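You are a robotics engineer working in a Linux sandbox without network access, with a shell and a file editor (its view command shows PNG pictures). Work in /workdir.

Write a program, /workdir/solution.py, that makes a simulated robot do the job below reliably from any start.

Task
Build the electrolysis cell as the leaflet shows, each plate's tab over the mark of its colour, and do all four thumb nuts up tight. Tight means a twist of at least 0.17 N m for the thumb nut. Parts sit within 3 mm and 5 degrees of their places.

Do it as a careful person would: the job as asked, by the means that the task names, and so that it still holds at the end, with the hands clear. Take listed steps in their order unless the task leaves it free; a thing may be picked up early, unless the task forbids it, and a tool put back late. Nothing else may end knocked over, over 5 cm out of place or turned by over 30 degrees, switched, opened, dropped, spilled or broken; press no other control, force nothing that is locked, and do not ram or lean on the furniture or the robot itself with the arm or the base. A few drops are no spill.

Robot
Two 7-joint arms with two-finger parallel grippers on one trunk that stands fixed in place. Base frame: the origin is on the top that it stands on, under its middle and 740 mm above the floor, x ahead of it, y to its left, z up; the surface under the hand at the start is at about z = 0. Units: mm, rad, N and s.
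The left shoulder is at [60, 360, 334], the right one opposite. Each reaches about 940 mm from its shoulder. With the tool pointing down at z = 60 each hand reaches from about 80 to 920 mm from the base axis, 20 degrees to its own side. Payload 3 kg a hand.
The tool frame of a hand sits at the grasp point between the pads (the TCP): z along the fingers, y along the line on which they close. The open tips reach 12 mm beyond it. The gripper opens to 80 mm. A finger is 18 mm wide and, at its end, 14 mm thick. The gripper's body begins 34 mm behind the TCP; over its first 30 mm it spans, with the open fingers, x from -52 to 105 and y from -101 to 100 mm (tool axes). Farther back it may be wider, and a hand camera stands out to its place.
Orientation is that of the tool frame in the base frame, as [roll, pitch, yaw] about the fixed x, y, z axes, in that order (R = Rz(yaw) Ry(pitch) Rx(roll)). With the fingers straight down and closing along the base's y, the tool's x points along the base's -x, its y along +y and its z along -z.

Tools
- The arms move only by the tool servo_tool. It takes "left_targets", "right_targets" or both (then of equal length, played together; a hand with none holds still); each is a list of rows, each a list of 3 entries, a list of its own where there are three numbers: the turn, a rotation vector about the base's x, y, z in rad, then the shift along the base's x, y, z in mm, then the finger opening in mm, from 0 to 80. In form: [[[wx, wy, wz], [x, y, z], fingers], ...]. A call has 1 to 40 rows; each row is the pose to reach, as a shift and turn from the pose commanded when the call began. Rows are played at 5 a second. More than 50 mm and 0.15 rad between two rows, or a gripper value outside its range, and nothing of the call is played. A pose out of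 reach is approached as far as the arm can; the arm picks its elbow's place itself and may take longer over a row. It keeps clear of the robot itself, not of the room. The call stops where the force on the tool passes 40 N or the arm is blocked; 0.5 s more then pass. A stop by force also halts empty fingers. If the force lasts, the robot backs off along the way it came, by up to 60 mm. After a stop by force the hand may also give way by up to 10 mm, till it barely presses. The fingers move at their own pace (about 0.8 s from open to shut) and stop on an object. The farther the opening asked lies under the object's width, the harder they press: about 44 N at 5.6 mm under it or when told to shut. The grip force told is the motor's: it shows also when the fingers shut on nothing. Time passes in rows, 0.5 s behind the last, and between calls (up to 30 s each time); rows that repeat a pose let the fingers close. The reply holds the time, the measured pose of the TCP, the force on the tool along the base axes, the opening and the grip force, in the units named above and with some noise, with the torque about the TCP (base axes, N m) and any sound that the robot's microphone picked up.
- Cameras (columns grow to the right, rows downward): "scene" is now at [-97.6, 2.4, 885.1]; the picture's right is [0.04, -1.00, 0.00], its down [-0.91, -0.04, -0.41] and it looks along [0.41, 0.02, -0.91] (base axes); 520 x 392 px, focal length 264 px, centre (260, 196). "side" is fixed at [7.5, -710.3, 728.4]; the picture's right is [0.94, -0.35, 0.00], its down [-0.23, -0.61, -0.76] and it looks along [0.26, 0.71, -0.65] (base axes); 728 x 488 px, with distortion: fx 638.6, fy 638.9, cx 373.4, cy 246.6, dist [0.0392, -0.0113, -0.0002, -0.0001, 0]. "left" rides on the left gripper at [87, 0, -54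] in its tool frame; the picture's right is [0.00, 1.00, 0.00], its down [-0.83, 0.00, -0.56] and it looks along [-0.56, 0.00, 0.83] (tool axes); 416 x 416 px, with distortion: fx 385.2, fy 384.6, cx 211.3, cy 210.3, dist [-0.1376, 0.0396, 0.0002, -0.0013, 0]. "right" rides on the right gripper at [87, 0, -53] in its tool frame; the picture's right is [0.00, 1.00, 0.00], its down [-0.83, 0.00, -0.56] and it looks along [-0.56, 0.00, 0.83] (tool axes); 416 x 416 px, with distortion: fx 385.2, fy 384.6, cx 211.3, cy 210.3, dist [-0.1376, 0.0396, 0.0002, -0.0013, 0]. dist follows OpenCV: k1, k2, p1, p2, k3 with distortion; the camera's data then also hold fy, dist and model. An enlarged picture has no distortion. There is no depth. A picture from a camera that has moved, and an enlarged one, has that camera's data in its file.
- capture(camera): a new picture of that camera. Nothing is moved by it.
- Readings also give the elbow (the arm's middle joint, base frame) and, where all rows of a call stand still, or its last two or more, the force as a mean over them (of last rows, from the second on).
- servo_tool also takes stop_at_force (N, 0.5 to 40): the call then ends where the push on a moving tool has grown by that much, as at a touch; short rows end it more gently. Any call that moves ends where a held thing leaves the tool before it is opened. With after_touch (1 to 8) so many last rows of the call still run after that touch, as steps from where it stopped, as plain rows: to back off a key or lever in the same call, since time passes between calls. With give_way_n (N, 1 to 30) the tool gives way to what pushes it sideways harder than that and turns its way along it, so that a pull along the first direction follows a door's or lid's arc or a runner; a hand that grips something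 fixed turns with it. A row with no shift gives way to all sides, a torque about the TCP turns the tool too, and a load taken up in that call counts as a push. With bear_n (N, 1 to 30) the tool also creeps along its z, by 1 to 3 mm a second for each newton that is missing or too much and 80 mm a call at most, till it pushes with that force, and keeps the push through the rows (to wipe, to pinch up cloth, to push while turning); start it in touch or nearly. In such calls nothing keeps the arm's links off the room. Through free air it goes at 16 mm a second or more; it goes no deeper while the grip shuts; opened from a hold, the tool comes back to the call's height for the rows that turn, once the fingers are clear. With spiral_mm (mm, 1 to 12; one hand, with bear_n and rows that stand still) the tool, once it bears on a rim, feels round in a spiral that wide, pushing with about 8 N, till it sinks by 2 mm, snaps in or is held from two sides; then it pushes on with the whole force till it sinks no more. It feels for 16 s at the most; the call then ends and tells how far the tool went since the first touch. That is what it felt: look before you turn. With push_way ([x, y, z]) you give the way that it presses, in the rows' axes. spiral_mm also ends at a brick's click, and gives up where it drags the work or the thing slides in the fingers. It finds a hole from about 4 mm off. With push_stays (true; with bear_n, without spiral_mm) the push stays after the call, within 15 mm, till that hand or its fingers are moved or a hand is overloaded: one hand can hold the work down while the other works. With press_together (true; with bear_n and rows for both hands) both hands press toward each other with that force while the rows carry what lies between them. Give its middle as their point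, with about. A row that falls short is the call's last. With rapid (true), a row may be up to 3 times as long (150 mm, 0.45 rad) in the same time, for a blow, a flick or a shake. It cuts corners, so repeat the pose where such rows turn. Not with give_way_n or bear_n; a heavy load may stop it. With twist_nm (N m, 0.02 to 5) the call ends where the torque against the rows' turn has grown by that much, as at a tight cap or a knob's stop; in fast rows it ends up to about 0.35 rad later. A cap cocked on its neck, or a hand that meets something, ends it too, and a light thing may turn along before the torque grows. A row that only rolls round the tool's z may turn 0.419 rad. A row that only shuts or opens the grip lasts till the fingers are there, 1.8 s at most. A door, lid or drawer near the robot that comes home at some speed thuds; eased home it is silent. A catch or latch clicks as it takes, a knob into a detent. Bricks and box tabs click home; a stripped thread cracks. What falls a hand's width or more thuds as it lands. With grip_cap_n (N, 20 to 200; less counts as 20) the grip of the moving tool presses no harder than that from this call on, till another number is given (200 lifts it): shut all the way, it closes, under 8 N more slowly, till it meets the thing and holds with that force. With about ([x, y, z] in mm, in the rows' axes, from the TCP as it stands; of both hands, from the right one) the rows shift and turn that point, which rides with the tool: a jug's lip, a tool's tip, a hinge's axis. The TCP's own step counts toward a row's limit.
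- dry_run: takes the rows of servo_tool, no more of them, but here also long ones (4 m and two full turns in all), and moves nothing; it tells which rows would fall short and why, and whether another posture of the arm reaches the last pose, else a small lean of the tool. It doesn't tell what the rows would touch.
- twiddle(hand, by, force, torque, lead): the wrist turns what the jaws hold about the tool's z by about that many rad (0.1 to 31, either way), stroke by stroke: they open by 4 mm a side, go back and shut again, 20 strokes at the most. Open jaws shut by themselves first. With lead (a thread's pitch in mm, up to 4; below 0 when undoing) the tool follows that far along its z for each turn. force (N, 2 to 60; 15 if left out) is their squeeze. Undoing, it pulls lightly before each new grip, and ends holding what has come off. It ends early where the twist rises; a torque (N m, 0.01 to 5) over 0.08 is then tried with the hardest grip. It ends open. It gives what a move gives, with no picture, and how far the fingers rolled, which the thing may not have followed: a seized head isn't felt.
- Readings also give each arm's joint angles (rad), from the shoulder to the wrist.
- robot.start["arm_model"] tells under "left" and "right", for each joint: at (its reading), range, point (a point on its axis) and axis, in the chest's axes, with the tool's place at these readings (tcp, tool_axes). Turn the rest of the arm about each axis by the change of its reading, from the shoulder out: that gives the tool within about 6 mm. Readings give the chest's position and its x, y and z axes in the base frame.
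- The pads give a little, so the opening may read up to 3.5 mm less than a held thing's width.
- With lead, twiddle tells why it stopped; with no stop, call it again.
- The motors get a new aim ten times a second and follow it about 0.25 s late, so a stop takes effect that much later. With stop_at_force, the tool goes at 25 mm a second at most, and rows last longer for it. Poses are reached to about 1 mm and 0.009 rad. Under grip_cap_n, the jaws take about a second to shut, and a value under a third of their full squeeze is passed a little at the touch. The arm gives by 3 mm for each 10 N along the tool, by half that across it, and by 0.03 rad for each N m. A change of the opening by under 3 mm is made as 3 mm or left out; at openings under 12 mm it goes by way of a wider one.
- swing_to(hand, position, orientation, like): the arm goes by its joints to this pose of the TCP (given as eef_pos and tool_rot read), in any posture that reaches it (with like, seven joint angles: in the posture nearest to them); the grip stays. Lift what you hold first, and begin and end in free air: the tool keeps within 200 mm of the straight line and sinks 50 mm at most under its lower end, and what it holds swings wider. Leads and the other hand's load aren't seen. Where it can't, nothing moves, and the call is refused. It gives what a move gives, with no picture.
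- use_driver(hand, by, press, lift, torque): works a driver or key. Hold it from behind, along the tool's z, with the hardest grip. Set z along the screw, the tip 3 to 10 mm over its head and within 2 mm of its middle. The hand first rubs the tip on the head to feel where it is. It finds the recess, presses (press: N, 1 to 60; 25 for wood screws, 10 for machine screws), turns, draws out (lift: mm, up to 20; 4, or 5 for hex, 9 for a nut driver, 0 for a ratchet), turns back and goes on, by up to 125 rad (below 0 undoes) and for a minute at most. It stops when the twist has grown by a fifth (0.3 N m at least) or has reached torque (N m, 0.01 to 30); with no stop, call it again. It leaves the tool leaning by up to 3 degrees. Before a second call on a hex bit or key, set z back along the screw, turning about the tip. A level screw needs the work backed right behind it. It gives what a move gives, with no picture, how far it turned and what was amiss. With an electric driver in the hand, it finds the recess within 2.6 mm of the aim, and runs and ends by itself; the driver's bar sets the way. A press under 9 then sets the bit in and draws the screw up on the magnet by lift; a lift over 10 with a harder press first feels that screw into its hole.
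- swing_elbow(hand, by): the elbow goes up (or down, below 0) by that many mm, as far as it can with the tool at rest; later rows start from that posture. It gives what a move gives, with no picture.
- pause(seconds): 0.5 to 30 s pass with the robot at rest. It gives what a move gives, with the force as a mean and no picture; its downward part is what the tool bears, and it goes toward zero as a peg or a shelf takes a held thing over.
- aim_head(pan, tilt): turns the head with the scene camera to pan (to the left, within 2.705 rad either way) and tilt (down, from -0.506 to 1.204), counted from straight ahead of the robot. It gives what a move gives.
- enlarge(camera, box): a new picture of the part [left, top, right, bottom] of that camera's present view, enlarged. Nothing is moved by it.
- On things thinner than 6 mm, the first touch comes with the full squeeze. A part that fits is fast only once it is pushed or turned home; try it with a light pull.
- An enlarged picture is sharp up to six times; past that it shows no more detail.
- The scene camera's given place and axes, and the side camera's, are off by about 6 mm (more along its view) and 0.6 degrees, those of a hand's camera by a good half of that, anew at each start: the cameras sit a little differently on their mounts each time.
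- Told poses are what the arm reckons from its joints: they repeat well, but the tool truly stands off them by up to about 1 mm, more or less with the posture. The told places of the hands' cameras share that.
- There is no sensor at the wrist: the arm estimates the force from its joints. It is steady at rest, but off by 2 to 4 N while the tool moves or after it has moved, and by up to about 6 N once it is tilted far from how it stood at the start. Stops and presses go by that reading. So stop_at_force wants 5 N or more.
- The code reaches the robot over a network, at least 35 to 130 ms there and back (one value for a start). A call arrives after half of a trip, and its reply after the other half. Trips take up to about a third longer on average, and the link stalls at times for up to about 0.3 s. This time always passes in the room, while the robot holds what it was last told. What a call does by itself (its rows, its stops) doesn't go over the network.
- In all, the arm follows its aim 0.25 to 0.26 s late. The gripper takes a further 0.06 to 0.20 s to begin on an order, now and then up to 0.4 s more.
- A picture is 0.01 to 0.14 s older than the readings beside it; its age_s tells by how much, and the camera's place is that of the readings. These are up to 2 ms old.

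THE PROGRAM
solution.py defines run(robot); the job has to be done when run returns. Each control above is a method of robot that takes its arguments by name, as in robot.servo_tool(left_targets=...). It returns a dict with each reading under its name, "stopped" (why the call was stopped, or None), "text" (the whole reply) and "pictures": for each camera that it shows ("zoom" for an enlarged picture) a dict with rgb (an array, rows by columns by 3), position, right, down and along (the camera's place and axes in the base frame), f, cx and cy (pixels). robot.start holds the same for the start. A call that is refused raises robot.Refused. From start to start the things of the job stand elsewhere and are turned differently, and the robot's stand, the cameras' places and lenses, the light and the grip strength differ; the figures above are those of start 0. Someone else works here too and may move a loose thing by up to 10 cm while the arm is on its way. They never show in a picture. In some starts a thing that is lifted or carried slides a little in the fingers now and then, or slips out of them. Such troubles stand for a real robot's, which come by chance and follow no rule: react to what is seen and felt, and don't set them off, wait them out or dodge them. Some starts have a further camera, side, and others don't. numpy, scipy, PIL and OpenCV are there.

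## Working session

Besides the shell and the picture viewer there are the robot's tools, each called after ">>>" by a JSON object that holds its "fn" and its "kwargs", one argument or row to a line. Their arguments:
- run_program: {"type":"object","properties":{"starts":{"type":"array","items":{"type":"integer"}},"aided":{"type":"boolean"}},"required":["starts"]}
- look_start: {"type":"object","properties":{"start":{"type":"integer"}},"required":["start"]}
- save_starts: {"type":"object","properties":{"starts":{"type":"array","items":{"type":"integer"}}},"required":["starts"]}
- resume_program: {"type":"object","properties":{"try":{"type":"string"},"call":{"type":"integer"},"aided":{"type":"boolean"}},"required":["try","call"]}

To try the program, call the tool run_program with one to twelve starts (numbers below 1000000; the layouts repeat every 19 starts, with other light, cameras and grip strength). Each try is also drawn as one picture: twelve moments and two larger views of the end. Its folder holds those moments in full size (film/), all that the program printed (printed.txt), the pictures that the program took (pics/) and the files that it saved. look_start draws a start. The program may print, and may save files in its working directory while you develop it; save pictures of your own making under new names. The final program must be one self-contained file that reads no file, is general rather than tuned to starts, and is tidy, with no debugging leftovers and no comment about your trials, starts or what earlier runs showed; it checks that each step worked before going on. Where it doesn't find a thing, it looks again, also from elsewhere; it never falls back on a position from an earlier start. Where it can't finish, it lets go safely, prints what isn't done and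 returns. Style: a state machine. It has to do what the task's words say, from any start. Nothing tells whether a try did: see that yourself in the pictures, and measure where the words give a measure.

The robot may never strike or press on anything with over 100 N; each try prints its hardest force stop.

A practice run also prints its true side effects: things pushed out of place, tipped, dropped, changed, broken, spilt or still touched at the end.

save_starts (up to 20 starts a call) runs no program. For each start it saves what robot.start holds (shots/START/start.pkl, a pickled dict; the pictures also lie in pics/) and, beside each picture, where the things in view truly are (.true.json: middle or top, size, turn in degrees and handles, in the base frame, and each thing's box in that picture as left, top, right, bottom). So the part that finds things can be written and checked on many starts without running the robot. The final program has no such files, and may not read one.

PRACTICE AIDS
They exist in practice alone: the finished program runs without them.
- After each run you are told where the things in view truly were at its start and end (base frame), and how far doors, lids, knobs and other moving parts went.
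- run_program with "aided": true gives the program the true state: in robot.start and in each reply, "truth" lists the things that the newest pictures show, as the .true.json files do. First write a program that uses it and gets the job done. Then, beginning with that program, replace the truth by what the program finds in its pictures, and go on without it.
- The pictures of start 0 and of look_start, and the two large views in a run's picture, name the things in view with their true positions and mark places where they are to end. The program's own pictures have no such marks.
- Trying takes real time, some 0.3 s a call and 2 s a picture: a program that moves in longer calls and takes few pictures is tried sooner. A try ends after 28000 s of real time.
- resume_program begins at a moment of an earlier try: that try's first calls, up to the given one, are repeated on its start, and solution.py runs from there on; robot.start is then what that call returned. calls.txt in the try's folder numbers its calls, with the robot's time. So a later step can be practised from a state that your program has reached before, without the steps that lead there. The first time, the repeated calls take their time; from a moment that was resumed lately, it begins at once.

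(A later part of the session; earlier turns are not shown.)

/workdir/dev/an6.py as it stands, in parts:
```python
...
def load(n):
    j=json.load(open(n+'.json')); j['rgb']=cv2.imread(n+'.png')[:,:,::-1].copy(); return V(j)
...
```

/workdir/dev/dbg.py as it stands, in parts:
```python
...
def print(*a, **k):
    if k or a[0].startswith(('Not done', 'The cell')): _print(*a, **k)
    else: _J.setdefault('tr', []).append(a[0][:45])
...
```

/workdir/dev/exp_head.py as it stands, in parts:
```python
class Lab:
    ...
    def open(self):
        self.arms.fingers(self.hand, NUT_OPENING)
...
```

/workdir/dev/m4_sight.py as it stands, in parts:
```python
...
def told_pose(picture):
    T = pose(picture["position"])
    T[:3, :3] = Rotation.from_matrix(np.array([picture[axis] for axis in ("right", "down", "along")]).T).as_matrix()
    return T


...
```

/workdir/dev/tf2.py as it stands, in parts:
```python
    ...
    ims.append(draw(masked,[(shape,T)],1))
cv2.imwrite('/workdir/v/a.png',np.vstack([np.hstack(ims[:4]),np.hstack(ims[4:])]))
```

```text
truly, at the end (base frame, mm): cell base middle [200.0, 35.0, 40.0], turned 8.0 degrees; cell gasket middle [200.0, 35.0, 44.0], turned -172.0 degrees; anode plate middle [189.0, 34.0, 34.0], turned 8.0 degrees; membrane frame middle [200.0, 35.0, 38.0], turned -172.0 degrees; cathode plate middle [212.0, 37.0, 41.0], turned 8.0 degrees; cell gasket middle [201.0, 35.0, 31.0], turned 8.0 degrees; top cell block middle [200.0, 35.0, 55.0], turned 8.0 degrees; clamp bar middle [175.0, 32.0, 68.0], turned -172.0 degrees; clamp bar middle [226.0, 39.0, 69.0], turned -172.0 degrees; thumb nut middle [231.0, -1.0, 83.0], turned -37.0 degrees; thumb nut middle [169.0, 71.0, 79.0], turned 22.0 degrees; thumb nut middle [180.0, -8.0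, 79.0], turned -92.0 degrees; thumb nut middle [220.0, 78.0, 79.0], turned -67.0 degrees
ORDER B [[200.0, 37.0]]
GRIP: the part slipped out of the fingers
CARRY: the part slipped out of the fingers
The cell is built and its four nuts are tight.
job ended at 1707.6
visits 20 gains 0:188 1:189 2:211 3:211 0:110 1:84 2:72 3:85 0:0 1:0 2:1 3:0 0:0 1:0 2:0 3:1 0:1 1:1 2:0 3:0
PROBE nut 0 right grip 24.3 mean 0.23 N m [0.24, 0.29, 0.25, 0.33, 0.02] yielded 1 deg in all
PROBE nut 1 right grip 24.0 mean 0.23 N m [0.18, 0.21, 0.32, 0.32, 0.14] yielded 1 deg in all
PROBE nut 2 right grip 23.8 mean 0.33 N m [0.4, 0.44, 0.1, 0.38, 0.31] yielded 2 deg in all
PROBE nut 3 right grip 24.0 mean 0.32 N m [0.48, 0.13, 0.38, 0.34, 0.26] yielded 1 deg in all
  z [('cell g', 44.0, 0), ('anode ', 34.0, 0), ('membra', 38.0, 0), ('cathod', 41.0, 0), ('cell g', 31.0, 0), ('top ce', 55.0, 0), ('clamp ', 68.0, 0), ('clamp ', 68.0, 0), ('thumb ', 79.0, 0), ('thumb ', 79.0, 0), ('thumb ', 79.0, 0), ('thumb ', 79.0, 0)]
ALL TIGHT, nut 0
  curve -1 -1:-0.35 -2:-0.20 -2:-0.04 -2:-0.19 -2:-0.42 -2:-0.19 -2:0.08 -2:-0.09 -4:-0.44 -10:-0.42 -16:-0.39 -21:-0.21
  curve 1 -19:0.00 -14:0.09 -9:0.26 -5:0.17 -5:0.27 -5:-0.09 -4:0.04 -4:0.05 -4:-0.24 -4:-0.32 -4:-0.18 -4:0.36 -4:0.17 -4:0.13 -4:0.12 -4:-0.08
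  undone 1533 deg in 9
  z [('cell g', 44.0, 0), ('anode ', 34.0, 0), ('membra', 38.0, 0), ('cathod', 41.0, 0), ('cell g', 31.0, 0), ('top ce', 55.0, 0), ('clamp ', 68.0, 0), ('clamp ', 68.0, 1), ('thumb ', 83.0, 0), ('thumb ', 79.0, 0), ('thumb ', 79.0, 0), ('thumb ', 79.0, 0)]
PARTNER LOOSE, nut 0
  curve 1 6:0.04 12:-0.18 17:-0.02 23:-0.09 29:-0.06 35:0.18 40:-0.01 46:0.15 52:0.10 58:0.21 63:0.17 69:0.06
  gains ['0:-1', '0:-1', '0:0']
  curve -1 -8:-0.11 -14:-0.19 -20:-0.20 -26:-0.16 -31:-0.08 -37:-0.36 -43:-0.28 -49:-0.11 -54:-0.25 -60:-0.20 -66:-0.11 -71:-0.13
  curve 1 -66:-0.35 -60:-0.37 -54:-0.19 -48:-0.12 -43:-0.15 -37:-0.21 -31:-0.19 -25:-0.03 -20:-0.11 -14:-0.04 -8:-0.07 -3:-0.02 3:-0.12 9:0.09 14:-0.05 19:0.18
  z [('cell g', 44.0, 0), ('anode ', 34.0, 0), ('membra', 38.0, 0), ('cathod', 41.0, 0), ('cell g', 31.0, 0), ('top ce', 55.0, 0), ('clamp ', 68.0, 0), ('clamp ', 69.0, 3), ('thumb ', 83.0, 0), ('thumb ', 79.0, 0), ('thumb ', 79.0, 0), ('thumb ', 79.0, 0)]

start 77: the program ran to its end; ended at 1922 s after 1627 calls; force stops 0; side effects: none; picture: runs/063_start77/film.png
truly, at the start (base frame, mm): cell base middle [179.0, -48.0, 40.0], turned -109.0 degrees; cell gasket middle [275.0, 345.0, 20.0], turned -83.0 degrees; anode plate middle [342.0, 216.0, 20.0], turned -89.0 degrees; membrane frame middle [369.0, 352.0, 20.0], turned -93.0 degrees; cathode plate middle [261.0, 220.0, 20.0], turned -93.0 degrees; cell gasket middle [424.0, 185.0, 16.0], turned -89.0 degrees; top cell block middle [235.0, -313.0, 9.0], turned 81.0 degrees; clamp bar middle [405.0, -250.0, 18.0], turned -85.0 degrees; clamp bar middle [422.0, -310.0, 17.0], turned -90.0 degrees; thumb nut middle [436.0, -173.0, 12.0], turned 74.0 degrees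; thumb nut middle [449.0, -413.0, 8.0], turned 166.0 degrees; thumb nut middle [611.0, -273.0, 8.0], turned -69.0 degrees; thumb nut middle [325.0, -15.0, 8.0], turned -61.0 degrees; leaflet middle [630.0, -30.0, 133.0], turned -89.0 degrees
truly, at the end (base frame, mm): cell base middle [177.0, -46.0, 40.0], turned -110.0 degrees; cell gasket middle [177.0, -46.0, 44.0], turned 70.0 degrees; anode plate middle [181.0, -35.0, 34.0], turned -110.0 degrees; membrane frame middle [178.0, -47.0, 38.0], turned -110.0 degrees; cathode plate middle [173.0, -58.0, 41.0], turned -110.0 degrees; cell gasket middle [177.0, -46.0, 31.0], turned -110.0 degrees; top cell block middle [177.0, -46.0, 55.0], turned 71.0 degrees; clamp bar middle [169.0, -70.0, 69.0], turned -110.0 degrees; clamp bar middle [186.0, -23.0, 68.0], turned 70.0 degrees; thumb nut middle [149.0, -8.0, 79.0], turned -178.0 degrees; thumb nut middle [131.0, -57.0, 83.0], turned -169.0 degrees; thumb nut middle [224.0, -36.0, 79.0], turned 2.0 degrees; thumb nut middle [206.0, -84.0, 79.0], turned -40.0 degrees
ORDER B [[179.0, -48.0]]
GRIP: the part slipped out of the fingers
CARRY: the part slipped out of the fingers
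The cell is built and its four nuts are tight.
job ended at 1487.0
visits 12 gains 0:200 1:199 2:196 3:200 0:105 1:100 2:104 3:99 0:0 1:0 2:1 3:0
PROBE nut 0 left grip 42.1 mean 0.37 N m [0.42, 0.07, 0.34, 0.41, 0.61] yielded 1 deg in all
PROBE nut 1 left grip 41.6 mean 0.58 N m [0.57, 0.54, 0.66, 0.42, 0.7] yielded 2 deg in all
PROBE nut 2 left grip 41.6 mean 0.48 N m [0.58, 0.35, 0.42, 0.53, 0.51] yielded 2 deg in all
PROBE nut 3 left grip 42.3 mean 0.46 N m [0.37, 0.62, 0.42, 0.52, 0.36] yielded 2 deg in all
  z [('cell g', 44.0, 0), ('anode ', 34.0, 0), ('membra', 38.0, 0), ('cathod', 41.0, 0), ('cell g', 31.0, 0), ('top ce', 55.0, 0), ('clamp ', 68.0, 0), ('clamp ', 68.0, 180), ('thumb ', 79.0, 0), ('thumb ', 79.0, 0), ('thumb ', 79.0, 0), ('thumb ', 79.0, 0)]
ALL TIGHT, nut 0
  curve -1 -1:-0.23 -1:-0.34 -1:-0.01 -1:-0.17 -1:0.10 -2:0.31 -2:0.17 -2:0.03 -3:-0.29 -3:-0.20 -3:-0.40 -3:-0.32
  curve 1 -4:0.43 -4:0.38 -4:0.10 -3:0.52 -3:0.77 -3:0.62 -3:0.49 -3:0.30 -3:0.31 -3:0.15 -3:0.01 -3:0.32 -2:0.58 -2:0.57 -2:0.35 -2:0.44
  undone 1369 deg in 8
  z [('cell g', 44.0, 0), ('anode ', 34.0, 0), ('membra', 38.0, 0), ('cathod', 41.0, 0), ('cell g', 31.0, 0), ('top ce', 55.0, 0), ('clamp ', 69.0, 2), ('clamp ', 68.0, 180), ('thumb ', 79.0, 0), ('thumb ', 83.0, 0), ('thumb ', 79.0, 0), ('thumb ', 79.0, 0)]
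PARTNER LOOSE, nut 0
  curve 1 6:0.03 11:-0.02 17:-0.04 23:-0.12 29:0.00 34:0.10 40:-0.03 46:-0.16 51:0.15 57:0.07 63:0.17 69:0.15
  gains ['0:-1', '0:0', '0:-1']
  curve -1 -6:0.01 -12:0.00 -18:-0.02 -24:-0.09 -30:0.24 -36:-0.12 -41:0.13 -47:-0.11 -53:-0.10 -59:0.05 -65:0.06 -70:0.05
  curve 1 -65:-0.06 -59:-0.10 -53:-0.01 -48:0.04 -42:0.08 -36:0.00 -31:-0.15 -25:0.11 -19:0.09 -14:-0.01 -8:0.24 -3:0.20 3:0.32 8:0.31 13:0.28 18:0.34
  z [('cell g', 44.0, 0), ('anode ', 34.0, 0), ('membra', 38.0, 0), ('cathod', 41.0, 0), ('cell g', 31.0, 0), ('top ce', 55.0, 0), ('clamp ', 69.0, 3), ('clamp ', 68.0, 180), ('thumb ', 79.0, 0), ('thumb ', 83.0, 0), ('thumb ', 79.0, 0), ('thumb ', 79.0, 0)]

start 45: the program ran to its end; ended at 1810 s after 1449 calls; force stops 0; side effects: none; picture: runs/063_start45/film.png
truly, at the start (base frame, mm): cell base middle [274.0, 65.0, 40.0], turned -131.0 degrees; cell gasket middle [215.0, 395.0, 20.0], turned -90.0 degrees; anode plate middle [316.0, 271.0, 20.0], turned -84.0 degrees; membrane frame middle [306.0, 401.0, 20.0], turned -84.0 degrees; cathode plate middle [223.0, 270.0, 20.0], turned -82.0 degrees; cell gasket middle [405.0, 245.0, 20.0], turned -90.0 degrees; top cell block middle [172.0, -184.0, 9.0], turned 68.0 degrees; clamp bar middle [340.0, -172.0, 18.0], turned -92.0 degrees; clamp bar middle [372.0, -228.0, 17.0], turned -88.0 degrees; thumb nut middle [350.0, -358.0, 8.0], turned 118.0 degrees; thumb nut middle [128.0, 29.0, 8.0], turned -97.0 degrees; thumb nut middle [100.0, -33.0, 8.0], turned -166.0 degrees; thumb nut middle [405.0, 18.0, 8.0], turned -179.0 degrees; leaflet middle [570.0, -32.0, 133.0], turned -93.0 degrees
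truly, at the end (base frame, mm): cell base middle [273.0, 63.0, 40.0], turned -131.0 degrees; cell gasket middle [274.0, 64.0, 44.0], turned -131.0 degrees; anode plate middle [281.0, 72.0, 34.0], turned -131.0 degrees; membrane frame middle [273.0, 64.0, 38.0], turned -131.0 degrees; cathode plate middle [265.0, 55.0, 41.0], turned -131.0 degrees; cell gasket middle [273.0, 64.0, 31.0], turned -131.0 degrees; top cell block middle [274.0, 64.0, 55.0], turned 49.0 degrees; clamp bar middle [257.0, 44.0, 69.0], turned -131.0 degrees; clamp bar middle [289.0, 83.0, 68.0], turned -131.0 degrees; thumb nut middle [226.0, 70.0, 83.0], turned 18.0 degrees; thumb nut middle [260.0, 109.0, 79.0], turned -90.0 degrees; thumb nut middle [320.0, 57.0, 79.0], turned -159.0 degrees; thumb nut middle [286.0, 18.0, 79.0], turned -5.0 degrees
ORDER B [[274.0, 65.0]]
The cell is built and its four nuts are tight.
job ended at 1366.5
visits 12 gains 0:214 1:207 2:200 3:206 0:108 1:92 2:101 3:86 0:0 1:1 2:1 3:0
PROBE nut 0 right grip 43.7 mean 0.48 N m [0.53, 0.56, 0.55, 0.36, 0.42] yielded 2 deg in all
PROBE nut 1 right grip 44.5 mean 0.54 N m [0.53, 0.6, 0.5, 0.48, 0.6] yielded 1 deg in all
PROBE nut 2 right grip 43.6 mean 0.60 N m [0.49, 0.6, 0.7, 0.55, 0.68] yielded 2 deg in all
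PROBE nut 3 right grip 44.0 mean 0.47 N m [0.56, 0.46, 0.45, 0.57, 0.34] yielded 2 deg in all
  z [('cell g', 44.0, 0), ('anode ', 34.0, 0), ('membra', 38.0, 0), ('cathod', 41.0, 0), ('cell g', 31.0, 0), ('top ce', 55.0, 0), ('clamp ', 68.0, 0), ('clamp ', 68.0, 0), ('thumb ', 79.0, 0), ('thumb ', 79.0, 0), ('thumb ', 79.0, 0), ('thumb ', 79.0, 0)]
ALL TIGHT, nut 0
  curve -1 0:-0.64 0:-0.32 -1:-0.36 -1:-0.33 -1:-0.34 -1:-0.04 -1:-0.03 -1:-0.15 -3:-0.64 -9:-0.51 -14:-0.57 -20:-0.43
  curve 1 -20:0.22 -15:0.47 -10:0.43 -10:0.36 -10:0.43 -10:-0.02 -9:0.31 -9:-0.02 -9:-0.12 -10:-0.29 -9:0.49 -9:0.32 -9:0.09 -8:0.09 -8:0.16 -8:-0.06
  undone 1525 deg in 9
  z [('cell g', 44.0, 0), ('anode ', 34.0, 0), ('membra', 38.0, 0), ('cathod', 41.0, 0), ('cell g', 31.0, 0), ('top ce', 55.0, 0), ('clamp ', 69.0, 2), ('clamp ', 68.0, 0), ('thumb ', 83.0, 0), ('thumb ', 79.0, 0), ('thumb ', 79.0, 0), ('thumb ', 79.0, 0)]
PARTNER LOOSE, nut 0
  curve 1 5:-0.13 11:-0.21 17:0.02 23:-0.05 29:-0.07 34:-0.09 40:-0.06 45:0.00 51:-0.02 57:-0.02 63:-0.12 68:0.17
  gains ['0:28', '0:27']
  curve -1 -3:-0.50 -9:-0.44 -15:-0.44 -20:-0.59 -26:-0.34 -32:-0.19 -38:0.02 -44:-0.28 -50:-0.08 -55:-0.03 -61:-0.09 -67:-0.04
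  curve 1 -61:-0.08 -56:0.10 -50:0.06 -45:0.17 -40:0.03 -35:0.26 -30:0.34 -25:0.28 -19:0.44 -14:0.47 -8:0.47 -3:0.54 -1:0.54 -1:0.50 0:0.36 0:0.26
  z [('cell g', 44.0, 0), ('anode ', 34.0, 0), ('membra', 38.0, 0), ('cathod', 41.0, 0), ('cell g', 31.0, 0), ('top ce', 55.0, 0), ('clamp ', 69.0, 3), ('clamp ', 68.0, 0), ('thumb ', 83.0, 0), ('thumb ', 79.0, 0), ('thumb ', 79.0, 0), ('thumb ', 79.0, 0)]
```

```bash
cd /workdir/runs; for s in 57 0 74 43 72 21 77 45; do d=063_start$s; echo "$s $(head -1 $d/printed.txt) pics $(ls $d/pics | wc -l)"; done; head -5 063_start57/calls.txt; ls -la --time-style=full-iso 063_start57/pics | sed -n '4,8p;$p'; grep -ho -i "click[a-z]*\|thud[a-z]*\|crack[a-z]*" 063_start*/calls.txt | sort | uniq -c
```

```text
57 ORDER A [[238.0, 20.0]] pics 284
0 ORDER A [[238.0, 20.0]] pics 268
74 ORDER A [[285.0, -88.0]] pics 240
43 ORDER A [[215.0, 36.0]] pics 276
72 ORDER B [[317.0, -36.0]] pics 250
21 ORDER B [[290.0, 5.0]] pics 268
77 ORDER B [[179.0, -48.0]] pics 266
45 ORDER B [[274.0, 65.0]] pics 226
1 2.1 s servo_tool
2 3.5 s servo_tool
3 6.1 s swing_to
4 8.6 s swing_to
5 9.7 s aim_head
-rw-r--r-- 1 agent agent    268 1970-01-01 00:00:00.000000000 +0000 000_left.json
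-rw-r--r-- 1 agent agent 219999 1970-01-01 00:00:00.000000000 +0000 000_left.png
-rw-r--r-- 1 agent agent    273 1970-01-01 00:00:00.000000000 +0000 000_right.json
-rw-r--r-- 1 agent agent 229156 1970-01-01 00:00:00.000000000 +0000 000_right.png
-rw-r--r-- 1 agent agent    194 1970-01-01 00:00:00.000000000 +0000 000_scene.json
-rw-r--r-- 1 agent agent 232984 1970-01-01 00:00:00.000000000 +0000 971_right.png
```

View /workdir/runs/063_start91/film.png

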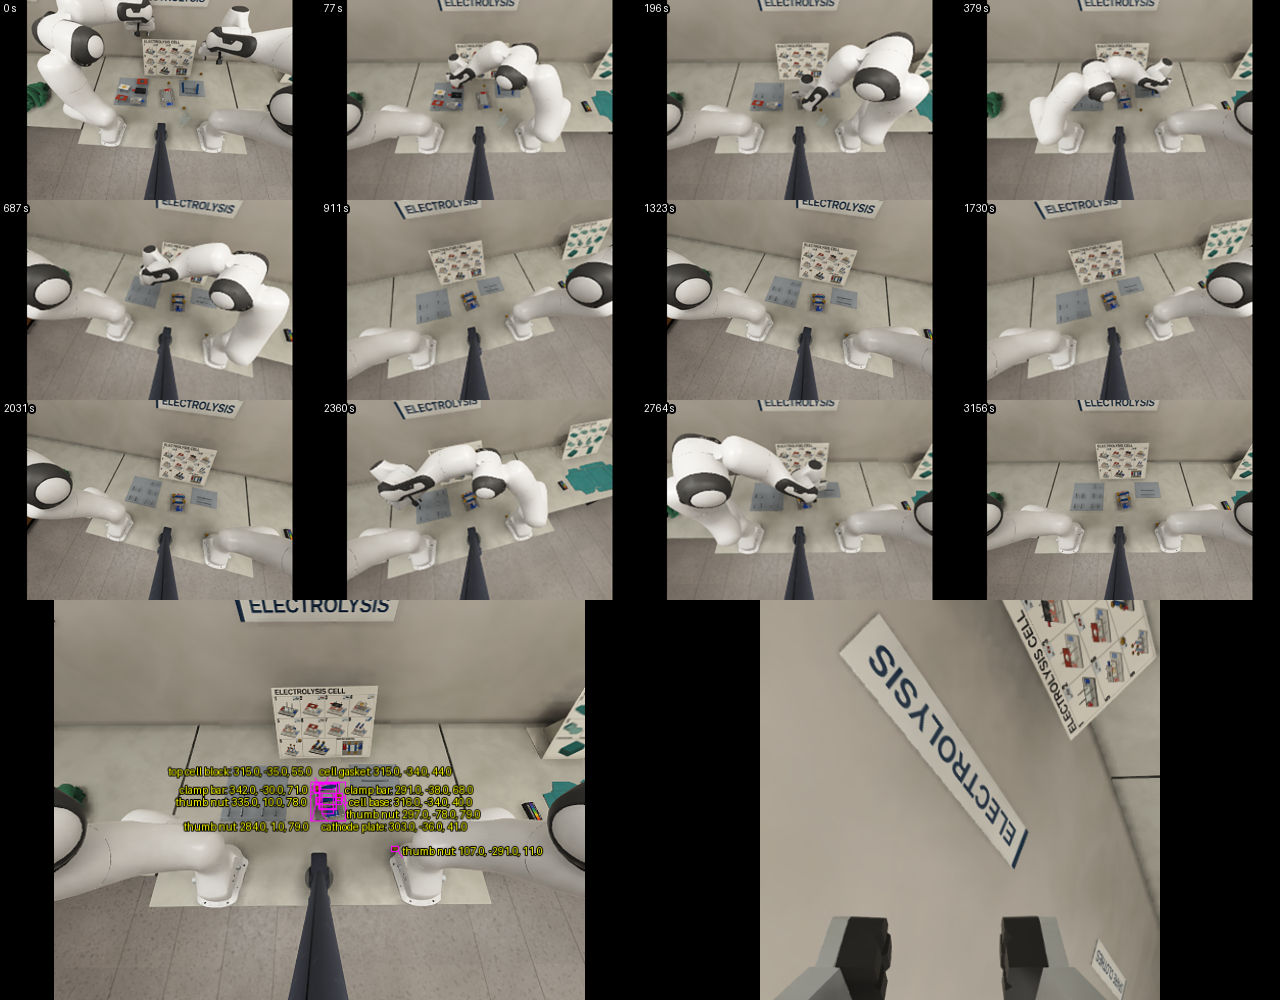

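```bash
cd /workdir/runs/063_start91; ls pics | grep png | sed -n '60,200p' | tr '\n' ' '; echo; grep -n "aim_head" calls.txt | head -20; sed -n '/^class Room/,$p' /workdir/dev/m1_body.py | head -120
```

```text
1109_right.png 1114_left.png 1117_left.png 1124_right.png 1131_left.png 1135_left.png 1139_left.png 1145_right.png 1151_left.png 1155_scene.png 1156_zoom.png 1157_zoom.png 1158_zoom.png 1159_zoom.png 115_right.png 1160_zoom.png 1161_zoom.png 1164_right.png 1167_right.png 1170_right.png 1173_right.png 1176_right.png 1179_right.png 1182_right.png 1185_right.png 1188_right.png 1193_left.png 1197_left.png 119_right.png 1203_right.png 1208_right.png 1213_right.png 1216_right.png 1221_left.png 1225_right.png 1228_right.png 1231_right.png 1234_right.png 1239_left.png 123_right.png 1242_left.png 1247_right.png 1253_left.png 1256_left.png 1260_left.png 1266_right.png 1272_left.png 1276_scene.png 1277_zoom.png 1278_zoom.png 1279_zoom.png 1280_zoom.png 1281_zoom.png 1282_zoom.png 1285_right.png 1288_right.png 1291_right.png 1294_right.png 1297_right.png 1300_right.png 1303_right.png 1306_right.png 1309_right.png 1314_left.png 1317_left.png 1323_right.png 1326_right.png 1330_right.png 1333_right.png 1336_right.png 1341_right.png 1344_right.png 1347_right.png 1350_right.png 1355_left.png 1358_left.png 135_right.png 1364_right.png 1370_left.png 1373_left.png 1376_left.png 1382_right.png 1388_left.png 1392_scene.png 1393_zoom.png 1394_zoom.png 1395_zoom.png 1396_zoom.png 1397_zoom.png 1398_zoom.png 139_right.png 1401_left.png 1404_left.png 1407_left.png 1410_left.png 1413_left.png 1416_left.png 1419_left.png 1422_left.png 1425_left.png 1430_left.png 1434_left.png 1440_right.png 1446_left.png 144_right.png 1452_right.png 1455_right.png 1461_left.png 1467_right.png 1470_right.png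 1474_right.png 1477_right.png 1483_left.png 1486_left.png 1492_right.png 1499_left.png 1503_left.png 1507_left.png 1513_right.png 1520_left.png 1524_scene.png 1525_zoom.png 1526_zoom.png 1527_zoom.png 1528_zoom.png 1529_zoom.png 1530_zoom.png 1534_left.png 1599_left.png 159_right.png 163_right.png 1674_left.png 168_right.png 1746_left.png 1785_left.png 179_right.png 1824_left.png 182_right.png 1863_left.png 187_right.png 1889_left.png 
5:5 8.6 s aim_head
472:472 651.5 s aim_head
590:590 863.2 s aim_head
710:710 1088.4 s aim_head
831:831 1323.0 s aim_head
954:954 1556.0 s aim_head
1087:1087 1800.7 s aim_head
1206:1206 2031.3 s aim_head
1321:1321 2240.7 s aim_head
1451:1451 2492.8 s aim_head
class Room:
    """What the arms have to keep clear of: each other, the post, the table, the leaflet, the cell."""

    def __init__(self):
        self.leaflet = None
        self.cell = None
        self.load = np.zeros((0, 3))    # the corners of a carried part, in the tool's frame
        self.caution = 0.0              # a further margin, after the robot has held a hand back

    def off_leaflet(self, points):
        """How far points lie from the leaflet's stand and from the wall behind it."""
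        half = np.array([LEAFLET_DEPTH, LEAFLET_WIDTH, LEAFLET_HEIGHT]) / 2
        slope = self.leaflet[:3, :3] @ (-LEAFLET_HEIGHT, 0, LEAFLET_LEAN) / math.hypot(LEAFLET_HEIGHT, LEAFLET_LEAN)
        stand = off_slab(points, self.leaflet @ pose(half * (1, 0, 1)), half)
        stand = np.maximum(stand, (points - self.leaflet[:3, 3]) @ slope - 3)
        return np.minimum(stand, self.leaflet[0, 3] + LEAFLET_DEPTH + 25 - points[..., 0])

    def spares(self, hand, q, other=PARKED, travelling=False):
        """The room to spare, a row for each posture and a column for each danger; below 0 it is too close."""
        centres = sphere_centres(hand, q)
        moving, radii, margin = centres[:, MOVING], RADII[MOVING], BODY_MARGIN + self.caution
        spare = [gaps(centres[:, LOWER], RADII[LOWER], centres[:, UPPER], RADII[UPPER]) - margin,
                 gaps(moving, radii, sphere_centres(OTHER[hand], other)[0], RADII) - margin,
                 gaps(moving, radii, POST[:, :3], POST[:, 3]) - margin]
        arm = SPHERE_LINK[MOVING] < 7
        spare.append((moving[:, arm, 2] - radii[arm]).min(1) - 50)
        if travelling:
            tools = tool_poses(hand, q)
            tips = np.r_[FINGERTIPS, self.load] @ tools[:, :3, :3].transpose(0, 2, 1) + tools[:, None, :3, 3]
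            moving, radii = np.concatenate([moving, tips], 1), np.r_[radii, np.zeros(tips.shape[1])]
            spare.append((moving[..., 2] - radii).min(1) - 55)
            if self.cell is not None:
                spare.append(off_slab(moving, self.cell @ pose((0, 0, 45)), np.array([75, 55, 45])) - radii - 12)
        if self.leaflet is not None:
            spare.append(self.off_leaflet(moving) - radii - (25 if travelling else 6))
        return np.column_stack(spare)

    def clearance(self, hand, q, other=PARKED, travelling=False):
        return self.spares(hand, q, other, travelling).min(1)

    def way_clear(self, hand, q, other, slope=DRAWING_AWAY):
        """Whether a way through these postures is clear, or draws away from what its ends are too close to."""
        spare = self.spares(hand, q, other, travelling=True)
        steps = np.linalg.norm(np.diff(tool_poses(hand, q)[:, :3, 3], axis=0), axis=1)
        gain = slope * np.r_[0, steps.cumsum()][:, None]
        return (spare > np.minimum(0, np.minimum(spare[0] + gain, spare[-1] + gain[-1] - gain)) - 1.5).all()

    def posture(self, hand, T, near=None, travelling=False):
        """The best clear posture for the tool pose T and its cost, or (None, inf)."""
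        q = postures(hand, T)
        q = q[abs(q[:, 4]) < 1.9]
        if len(q) == 0:
            return None, math.inf
        spare = self.clearance(hand, q, travelling=travelling)
        slack = np.minimum(q - JOINT_LOW, JOINT_HIGH - q)
        cost = (np.maximum(0, 1 - slack / (0.3, 0.3, 0.3, 0.12, 0.3, 0.3, 0.45)) ** 2).sum(1) * 2
        cost += 2.5 * np.maximum(0, 1 - spare / 25) + 0.25 * q[:, 2] ** 2 + 0.4 * q[:, 4] ** 2
        if near is not None:
            cost += 0.12 * abs(q - near).sum(1)
        cost[spare < 0] = math.inf
        best = cost.argmin()
        return (q[best], cost[best]) if cost[best] < math.inf else (None, math.inf)

    def glide(self, hand, q, goal):
        """The posture after a straight move from q to the goal, or None if that is not clear."""
        path = follow(hand, q, goal)
        if path is None:
            return None
        spare = self.spares(hand, np.r_[[q], path])
        return path[-1] if (spare > np.minimum(0, spare[0]) - 3).all() else None

    def above(self, hand, q, height):
        """The posture higher up from which the tool can glide to where it is at q, or None."""
        tool = tool_poses(hand, q)[0]
        inward = (TABLE_MIDDLE - tool[:3, 3]) * (1, 1, 0)
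        inward /= np.linalg.norm(inward) + 1e-6
        for up, aside in ((1, 0), (1, 0.5), (0.6, 0), (0.6, 0.6), (0.3, 0.3)):
            high = self.glide(hand, q, moved(tool, height * (aside * inward + (0, 0, up))))
            if high is not None:
                return high
        return None

    def roll_range(self, hand, q):
        """How far the tool can roll back and forth about its z by the last joint alone."""
        reaches = []
        for way in (-1, 1):
            angles = np.arange(1, 30) * 0.2
            sweep = q + np.outer(angles * way * MIRROR[hand][1, 1], np.eye(7)[6])
            in_range = (sweep[:, 6] > JOINT_LOW[6] + 0.4) & (sweep[:, 6] < JOINT_HIGH[6] - 0.4)
            reaches.append(0.2 * np.argmin(in_range & (self.clearance(hand, sweep) > 0)))
        return reaches

    def leg_clear(self, hand, a, b, other, slope):
        """Whether the joints can go straight from a to b."""
        q = np.linspace(a, b, 5 + int(abs(b - a).max() / 0.04))
        tools = tool_poses(hand, q)[:, :3, 3]
        chord = np.linspace(tools[0], tools[-1], 30)
        if np.linalg.norm(tools[:, None] - chord, axis=2).min(1).max() > 160:
            return False
        if tools[:, 2].min() < min(tools[0, 2], tools[-1, 2]) - 35:
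            return False
        return self.way_clear(hand, q, other, slope)

    def waypoints(self, hand, ends, scattered):
        """Postures that a way between the ends may lead through: next to them, over the table, or at random."""
        stops, chance = [], np.random.default_rng(0)
        for end in ends:
            tool = tool_poses(hand, end)[0]
            for shift in [(0, 0, 90)] + [carry(flat(0, 0, 60, n * math.tau / 8), (90, 0, 0)) for n in range(8)]:
                path = follow(hand, end, moved(tool, shift))
                if path is not None:
                    stops.append(path[-1])
            stops += [np.array([q1, -0.15, 0, 2.2, 0, 1.1, end[6]]) for q1 in (-1.2, -0.5, 0.1, 0.6, 1.0)]
            for spread in (0.2, 0.5) * scattered:
                near = np.clip(chance.normal(end, spread, (40, 7)), JOINT_LOW + 0.1, JOINT_HIGH - 0.1)
                stops += list(near[np.argsort(-self.clearance(hand, near, travelling=True))[:15]])
        return np.array(stops)

    def route(self, hand, start, goal, other, barred=()):
        """The postures to swing through from start to goal: the shortest chain of clear legs."""
```

```bash
cd /workdir; sed -n '/^class Planner/,$p' dev/m5_plan.py
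```

```text
class Planner:
    """Chooses how parts are taken, put on the cell and set down."""

    def __init__(self, room, joints):
        self.room, self.joints = room, joints
        self.failed, self.outlooks = [], []     # what not to try again in the same way

    def cheapest(self, options, distance, extra=None, like=None):
        """The option that costs least with its posture, of those that the tool can draw back from.

        Options like an earlier plan are favoured, and those like a failed one are shunned.
        """
        for option in options:
            option.cost += sum(1.5 * option.alike(other) + 2 * option.same_spots(other) for other in self.failed)
            option.cost -= 1.5 * option.alike(like)
        best = None
        for option in sorted(options, key=lambda entry: entry.cost):
            limit = best.cost - 0.1 if best else math.inf
            if option.cost >= limit:
                break
            q, cost = self.room.posture(option.hand, option.tool, self.joints(option.hand))
            cost += option.cost
            if extra and cost < limit:
                cost += extra(option, q)
            if cost >= limit:
                continue
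            low = self.room.glide(option.hand, q, option.back(distance))
            high = None if low is None else self.room.above(option.hand, low, HIGH_LOOK)
            if high is not None:
                best = replace(option, cost=cost, high=high)
        return best

    def lookout(self, point, distance):
        """A hand's pose for a look at the point from that far, or None."""
        choices = []
        for hand, yaw, lean in itertools.product(HANDS, np.arange(12) * math.tau / 12, (0, -0.3, 0.3)):
            tool = flat(0, 0, 0, yaw) @ DOWN @ pose(turn=(0, lean, 0))
            tool[:3, 3] = point - tool[:3, :3] @ (CAMERA_PLACE + distance * CAMERA_SIGHT)
            q, cost = self.room.posture(hand, tool, self.joints(hand), travelling=True)
            if q is not None and not hidden(carry(tool, CAMERA_PLACE), point[None], LEAFLET.bulk(self.room.leaflet))[0]:
                again = sum(apart(tool, seen)[0] < 100 and apart(tool, seen)[1] < 1.2 for seen in self.outlooks)
                choices.append(Reach(hand, tool, cost + abs(lean + 0.15) + 3 * again, high=q))
        best = min(choices, key=lambda choice: choice.cost, default=None)
        self.outlooks += [best.tool] if best else []
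        return best

    def circuit(self, hand, stations):
        """Postures for looks at the cell from these stations, turned to the side that suits the arm best."""
        rounds = [[self.room.posture(hand, flat(*self.room.cell[:3, 3], n * math.tau / 8) @ station @ DOWN, None, True)
                   for station in stations] for n in range(8)]
        best = min(rounds, key=lambda stops: sum(min(cost, 20) for _, cost in stops))
        return [q for q, _ in best if q is not None]

    def placing(self, step, hand, held, width, clutter, like=None):
        """How the hand, with the part at held in its frame, puts it on the cell; None if it can't."""
        if held[2, 2] > (NUT_UPRIGHT if step.shape is NUT else -0.85):
            return None
        if step.shape is NUT:
            held = pose(held[:3, 3]) @ DOWN
        options = []
        for seat in step.seats:
            tool = self.room.cell @ seat @ inverse(held)
            lift = max(0, -clutter.leeway(gripper(tool, width, width + RELEASE)))
            if lift <= step.highest:
                options.append(Reach(hand, moved(tool, (0, 0, lift)), 0.04 * lift, width=width))
        return self.cheapest(options, HOVER, self.turning_cost if step.shape is NUT else None, like)

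    def turning_cost(self, option, q):
        forth = self.room.roll_range(option.hand, q)[1]
        return math.inf if forth < 1.2 else 0.8 * max(0, STROKE - forth)

    def turning(self, place):
        """How a hand best takes a nut that is on its rod at this place in the cell's frame, to turn it on."""
        tools = [self.room.cell @ flat(*place, n * math.tau / 12) @ inverse(NUT_HELD) for n in range(12)]
        return self.cheapest([Reach(hand, tool, 0.0) for tool in tools for hand in HANDS], HOVER, self.turning_cost)

    def grips(self, shape, T, clutter):
        """The grips with which the fingers can close on the part at T."""
        for hold in shape.holds:
            solid = hold.solid.at(T)
            along, closing = solid.pose[:3, :2].T
            if abs(closing[2]) > (0.25 if shape is NUT else 0.75) or tilt_of(T) > hold.steepest:
                continue
            lines = [closing]
            if abs(closing[2]) > 0.03 and shape is not NUT:
                lines.append(closing * (1, 1, 0) / math.hypot(*closing[:2]))
            wires = solid.wires()
            for line, sign in itertools.product(lines, (1, -1)):
                side = np.cross(sign * line, DOWNWARD) / math.hypot(*line[:2])
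                plumb = np.c_[side, sign * line, np.cross(side, sign * line)]
                up = T[:3, 2] @ plumb
                square = np.clip(math.atan2(-up[0], -up[2]), -0.8, 0.8)
                pitches = [pitch for pitch in PITCHES if abs(pitch - square) > 0.05] + [square]
                for pitch, offset in itertools.product(pitches, hold.offsets):
                    tool = pose(solid.pose[:3, 3] + offset * along)
                    tool[:3, :3] = plumb @ pose(turn=(0, pitch, 0))[:3, :3]
                    askew = math.acos(np.clip(-tool[:3, 2] @ T[:3, 2], -1, 1)) + math.acos(min(1, line @ closing))
                    cost = hold.cost + 0.04 * abs(offset) + tilt_of(tool) + 3 * askew
                    yield from self.closing_on(wires, hold.bite, Reach("", tool, cost, way=plumb[:, 2]), clutter)

    @staticmethod
    def closing_on(wires, bite, grip, clutter):
        """Centres the tool on a hold and lowers it as far as is good or the clutter lets it."""
        points = carry(inverse(grip.tool), wires)
        points = points[abs(points[:, 0]) < 8]
        low, high = points[:, 1].min(), points[:, 1].max()
        tops = [points[abs(points[:, 1] - y) < 0.9, 2].min() for y in (low, high)]
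        bite = min(bite, max(4, bite - abs(tops[0] - tops[1]) / 2))
        tool = grip.tool @ pose((0, (low + high) / 2, max(tops) + bite - TIP))
        for play in (5, 2.5):
            opening = high - low + 2 * play
            short = max(0, -clutter.leeway(gripper(tool, high - low, opening), grip.way))
            if 1.5 < bite - short < PAD_HEIGHT - abs(tops[0] - tops[1]) and opening < 79:
                cost = grip.cost + 0.15 * min(short, 8) + 1.5 / (bite - short) + 0.3 * (5 - play)
                yield replace(grip, tool=moved(tool, -short * grip.way), cost=cost, width=high - low,
                              opening=opening, on_floor=bite - short < 4)
            if not short:
                break

    def picking(self, step, T, boxes, cell_clutter, like=None):
        """The best grip on the part at T, with an eye to putting it on the cell; None if there is none."""
        onward = {}

        def placing_cost(option, q):
            held = inverse(option.tool) @ T
            if step.shape is NUT and held[2, 2] < NUT_UPRIGHT:
                held = NUT_HELD
            key = (option.hand, *np.round(held[:3, 3] / 4), *np.round(held[:3, :3].ravel() * 12))
            if key not in onward:
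                placing = self.placing(step, option.hand, held, option.width, cell_clutter)
                onward[key] = min(placing.cost, DETOUR - 1) if placing else DETOUR
            return onward[key]

        grips = self.grips(step.shape, T, Clutter(boxes, T[:3, 3]))
        options = [replace(grip, hand=hand) for grip in grips for hand in HANDS]
        return self.cheapest(options, LOW_LOOK, placing_cost, like)

    def presses(self, shape, T, points, clutter):
        """The ways in which shut fingers can come down on the part at T, at these shares of its half sizes."""
        top, level, options = Clutter(shape.bulk(T), T[:3, 3]), flat(*T[:3, 3], yaw_of(T)), []
        spots = carry(level, shape.half * np.c_[points, np.ones(len(points))])
        for lean in PRESS_LEANS:
            on_tip = DOWN @ pose(turn=(0, lean, 0)) @ pose((9 * np.sign(lean), 0, -TIP))
            for spot, n in itertools.product(spots, range(12)):
                tool = flat(*spot, n * math.tau / 12) @ on_tip
                tool = moved(tool, (top.leeway(gripper(tool, 2, 2)) + TIP_GAP) * DOWNWARD)
                height = tool[2, 3] - T[2, 3] - TIP
                cost = DETOUR + 0.03 * math.dist(spot[:2], T[:2, 3]) + 0.1 * height + 5 * abs(lean)
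                if clutter.leeway(gripper(tool, 2, 2), tool[:3, 2]) > -2:
                    options += [Reach(hand, tool, cost, way=tool[:3, 2]) for hand in HANDS
                                if self.room.posture(hand, tool)[0] is not None]
            if len(options) > 30:
                break
        return options

    def tried(self, shift):
        """How many drags in about this direction have failed."""
        return sum(other.shift is not None and shift @ other.shift > 0.8 * math.hypot(*shift) * math.hypot(*other.shift)
                   for other in self.failed)

    def drags(self, shape, T, clutter, overlap):
        """The shifts by which the part at T can be dragged, each with the pose it comes to and the presses for it.

        On its way it may overlap other things by that much more than it seems to do where it lies.
        A sheet that leans steeply is pressed on its high side, which tips it level on what it leans on.
        """
        if shape.half[1] > 20 and abs(T[2, 1]) > 0.2:
            uphill = np.sign(T[2, 1])
            for length in NUDGES:
                shift = flat(0, 0, 0, yaw_of(T))[:3, 1] * uphill * length
                lying = clutter.resting(shape, moved(T, shift))
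                if lying is not None and lying[2, 3] < T[2, 3] + 8 and self.tried(shift) < 2:
                    points = [(x, 0.8 * uphill) for x in (0, -0.3, 0.3)]
                    yield shift, lying, self.presses(shape, moved(lying, -shift), points, clutter), True
        presses = self.presses(shape, T, list(itertools.product((0, -0.7, 0.7), (0, -0.6, 0.6))), clutter)
        now, ways = min(-2, clutter.leeway(shape.bulk(T))), []
        for length, n in itertools.product(DRAGS, range(12)):
            shift = flat(0, 0, 0, n * math.tau / 12)[:3, 0] * length
            depth = max(0, now - min(clutter.leeway(shape.bulk(moved(T, k / 5 * shift))) for k in range(1, 6)))
            cost = 2 * length + math.dist(T[:3, 3] + shift, TABLE_MIDDLE) + 20 * depth + 100 * self.tried(shift)
            ways += [(cost, shift)] if depth < overlap else []
        for _, shift in sorted(ways, key=lambda way: way[0]):
            yield shift, clutter.resting(shape, moved(T, shift)), presses, False

    def dragging(self, step, T, boxes, cell_clutter, like=None, anywhere=False):
        """How to press on a part with shut fingers and drag it to where it can be gripped, or anywhere; or None."""
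        clutter = Clutter(boxes, T[:3, 3], 260)

        def blocked(option, q):
            end = moved(option.tool, option.shift)
            free = clutter.leeway(gripper(end, 2, 2)) > -2 and self.room.glide(option.hand, q, end) is not None
            return 0 if free else math.inf

        plans = []
        for shift, lying, presses, levels in self.drags(step.shape, T, clutter, 12 if anywhere else 0.5):
            grip = self.picking(step, lying, boxes, cell_clutter) if presses and lying is not None else None
            option = (grip or anywhere) and self.cheapest([replace(press, shift=shift) for press in presses],
                                                          LOW_LOOK, blocked, like)
            if option and levels:
                return option
            plans += [((grip.cost if grip else 2 * DETOUR) + 3 * self.tried(shift), option)] if option else []
            if len(plans) > 4:
                break
        return min(plans, key=lambda plan: plan[0])[1] if plans else None

    @staticmethod
    def release_pose(shape, held, width):
        """The tool's pose over a flat top at the origin that lets the part go as level and low as can be."""
        up = (DOWN @ held)[:3, 2]
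        lean, axis = math.acos(np.clip(up[2], -1, 1)), np.array([up[1], -up[0], 0]) / (math.hypot(*up[:2]) + 1e-9)
        choices = []
        for angle in np.minimum(lean, np.arange(7) * 0.15):
            tool = pose(turn=angle * axis) @ DOWN
            tool = moved(tool, -(tool @ held)[:3, 3])
            part, fingers = (corners_of(boxes)[:, 2].min()
                             for boxes in (shape.bulk(tool @ held), gripper(tool, width, width + RELEASE)))
            fall = max(0, part - fingers)
            choices.append((0.1 * fall + (fall / 14) ** 4 - 3 * angle, moved(tool, (0, 0, fall - part))))
        return min(choices, key=lambda choice: choice[0])[1]

    def setting_down(self, step, hand, held, width, boxes, cell_clutter):
        """How to lay the held part on a free spot where it is easy to take, and how it will lie there."""
        shape = step.shape
        release = self.release_pose(shape, held, width)
        half = abs(corners_of(shape.boxes)).max(0)
        level = flat(0, 0, half[2], yaw_of(release @ held))
        footprint = box((-half[0] - 12, half[0] + 12), (-half[1] - 24, half[1] + 24), (-half[2], half[2]))
        spots = grid((400, 0, 0), (210, 560), 35)
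        here = tool_poses(hand, self.joints(hand))[0, :3, 3]
        costs = 6 * np.maximum(0, 100 - self.room.off_leaflet(spots))
        for place, near in [(self.room.cell, 180)] + [(failed.tool, 70) for failed in self.failed]:
            costs += 6 * np.maximum(0, near - np.linalg.norm((spots - place[:3, 3])[:, :2], axis=1))
        costs += np.linalg.norm(spots - here, axis=1) + np.linalg.norm(spots - TABLE_MIDDLE, axis=1)
        for spot in spots[np.argsort(costs)]:
            clutter, options = Clutter(boxes, spot), []
            for yaw in np.arange(8) * math.tau / 8:
                place = flat(*spot, yaw)
                room_taken = footprint.at(place @ level)
                floor = -clutter.leeway([room_taken])
                even = all(first_hit(corner[None], DOWNWARD, clutter.boxes) + floor < 0.5
                           for corner in room_taken.corners()[::2]) and floor < 6
                tool = moved(place @ release, (0, 0, floor))
                if even and clutter.leeway(gripper(tool, width, width + RELEASE)) > -0.5:
                    options.append(Reach(hand, tool, 0.0, width=width))
            option = self.cheapest(options, LOW_LOOK)
            if option:
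                lying = option.tool @ inverse(release) @ level
                again = self.picking(step, lying, boxes, cell_clutter)
                if again and again.cost < DETOUR:
                    return option, lying
        raise Trouble(f"there is no free spot to set the {shape.name} down")
```

```bash
cd /workdir/runs/063_start91; ls pics | grep -i "zoom.png\|scene.png" | sort -n | head -30 | tr '\n' ' '; cat pics/474_zoom.json 2>/dev/null; cd /workdir/dev; cat > t91.py <<'E'
from lib import *
import json,os
d='/workdir/runs/063_start91/pics/'
P=np.array([107,-291,11.]); ims=[]
for f in sorted(glob.glob(d+'*.json'),key=lambda f:int(os.path.basename(f).split('_')[0])):
    n=int(os.path.basename(f).split('_')[0])
    if n<400: continue
    j=json.load(open(f)); 
    if 'position' not in j: continue
    v=P-np.array(j['position']); z=v@j['along']
    if z<=0: continue
    fx=j.get('f') or j.get('fx'); u=j['cx']+fx*(v@j['right'])/z; w=j['cy']+fx*(v@j['down'])/z
    im=cv2.imread(f[:-5]+'.png')
    if 10<u<im.shape[1]-10 and 10<w<im.shape[0]-10 and 'scene' not in f:
        r=int(fx*70/z); c=cv2.getRectSubPix(im,(2*r,2*r),(float(u),float(w))); c=cv2.resize(c,(240,240),interpolation=cv2.INTER_CUBIC)
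        cv2.putText(c,os.path.basename(f)[:-5],(3,15),0,0.5,(0,0,255),1); ims.append(c)
print(len(ims)); ims=ims[:24]
while len(ims)%6: ims.append(np.zeros((240,240,3),np.uint8))
cv2.imwrite('/workdir/v/a.png',np.vstack([np.hstack(ims[i:i+6]) for i in range(0,len(ims),6)]))
E
python3 t91.py
```

```text
000_scene.png 007_scene.png 008_zoom.png 009_zoom.png 010_zoom.png 011_zoom.png 012_zoom.png 013_zoom.png 523_scene.png 524_zoom.png 525_zoom.png 526_zoom.png 527_zoom.png 528_zoom.png 529_zoom.png 646_scene.png 647_zoom.png 648_zoom.png 649_zoom.png 650_zoom.png 651_zoom.png 652_zoom.png 770_scene.png 771_zoom.png 772_zoom.png 773_zoom.png 774_zoom.png 775_zoom.png 776_zoom.png 894_scene.png 38
```

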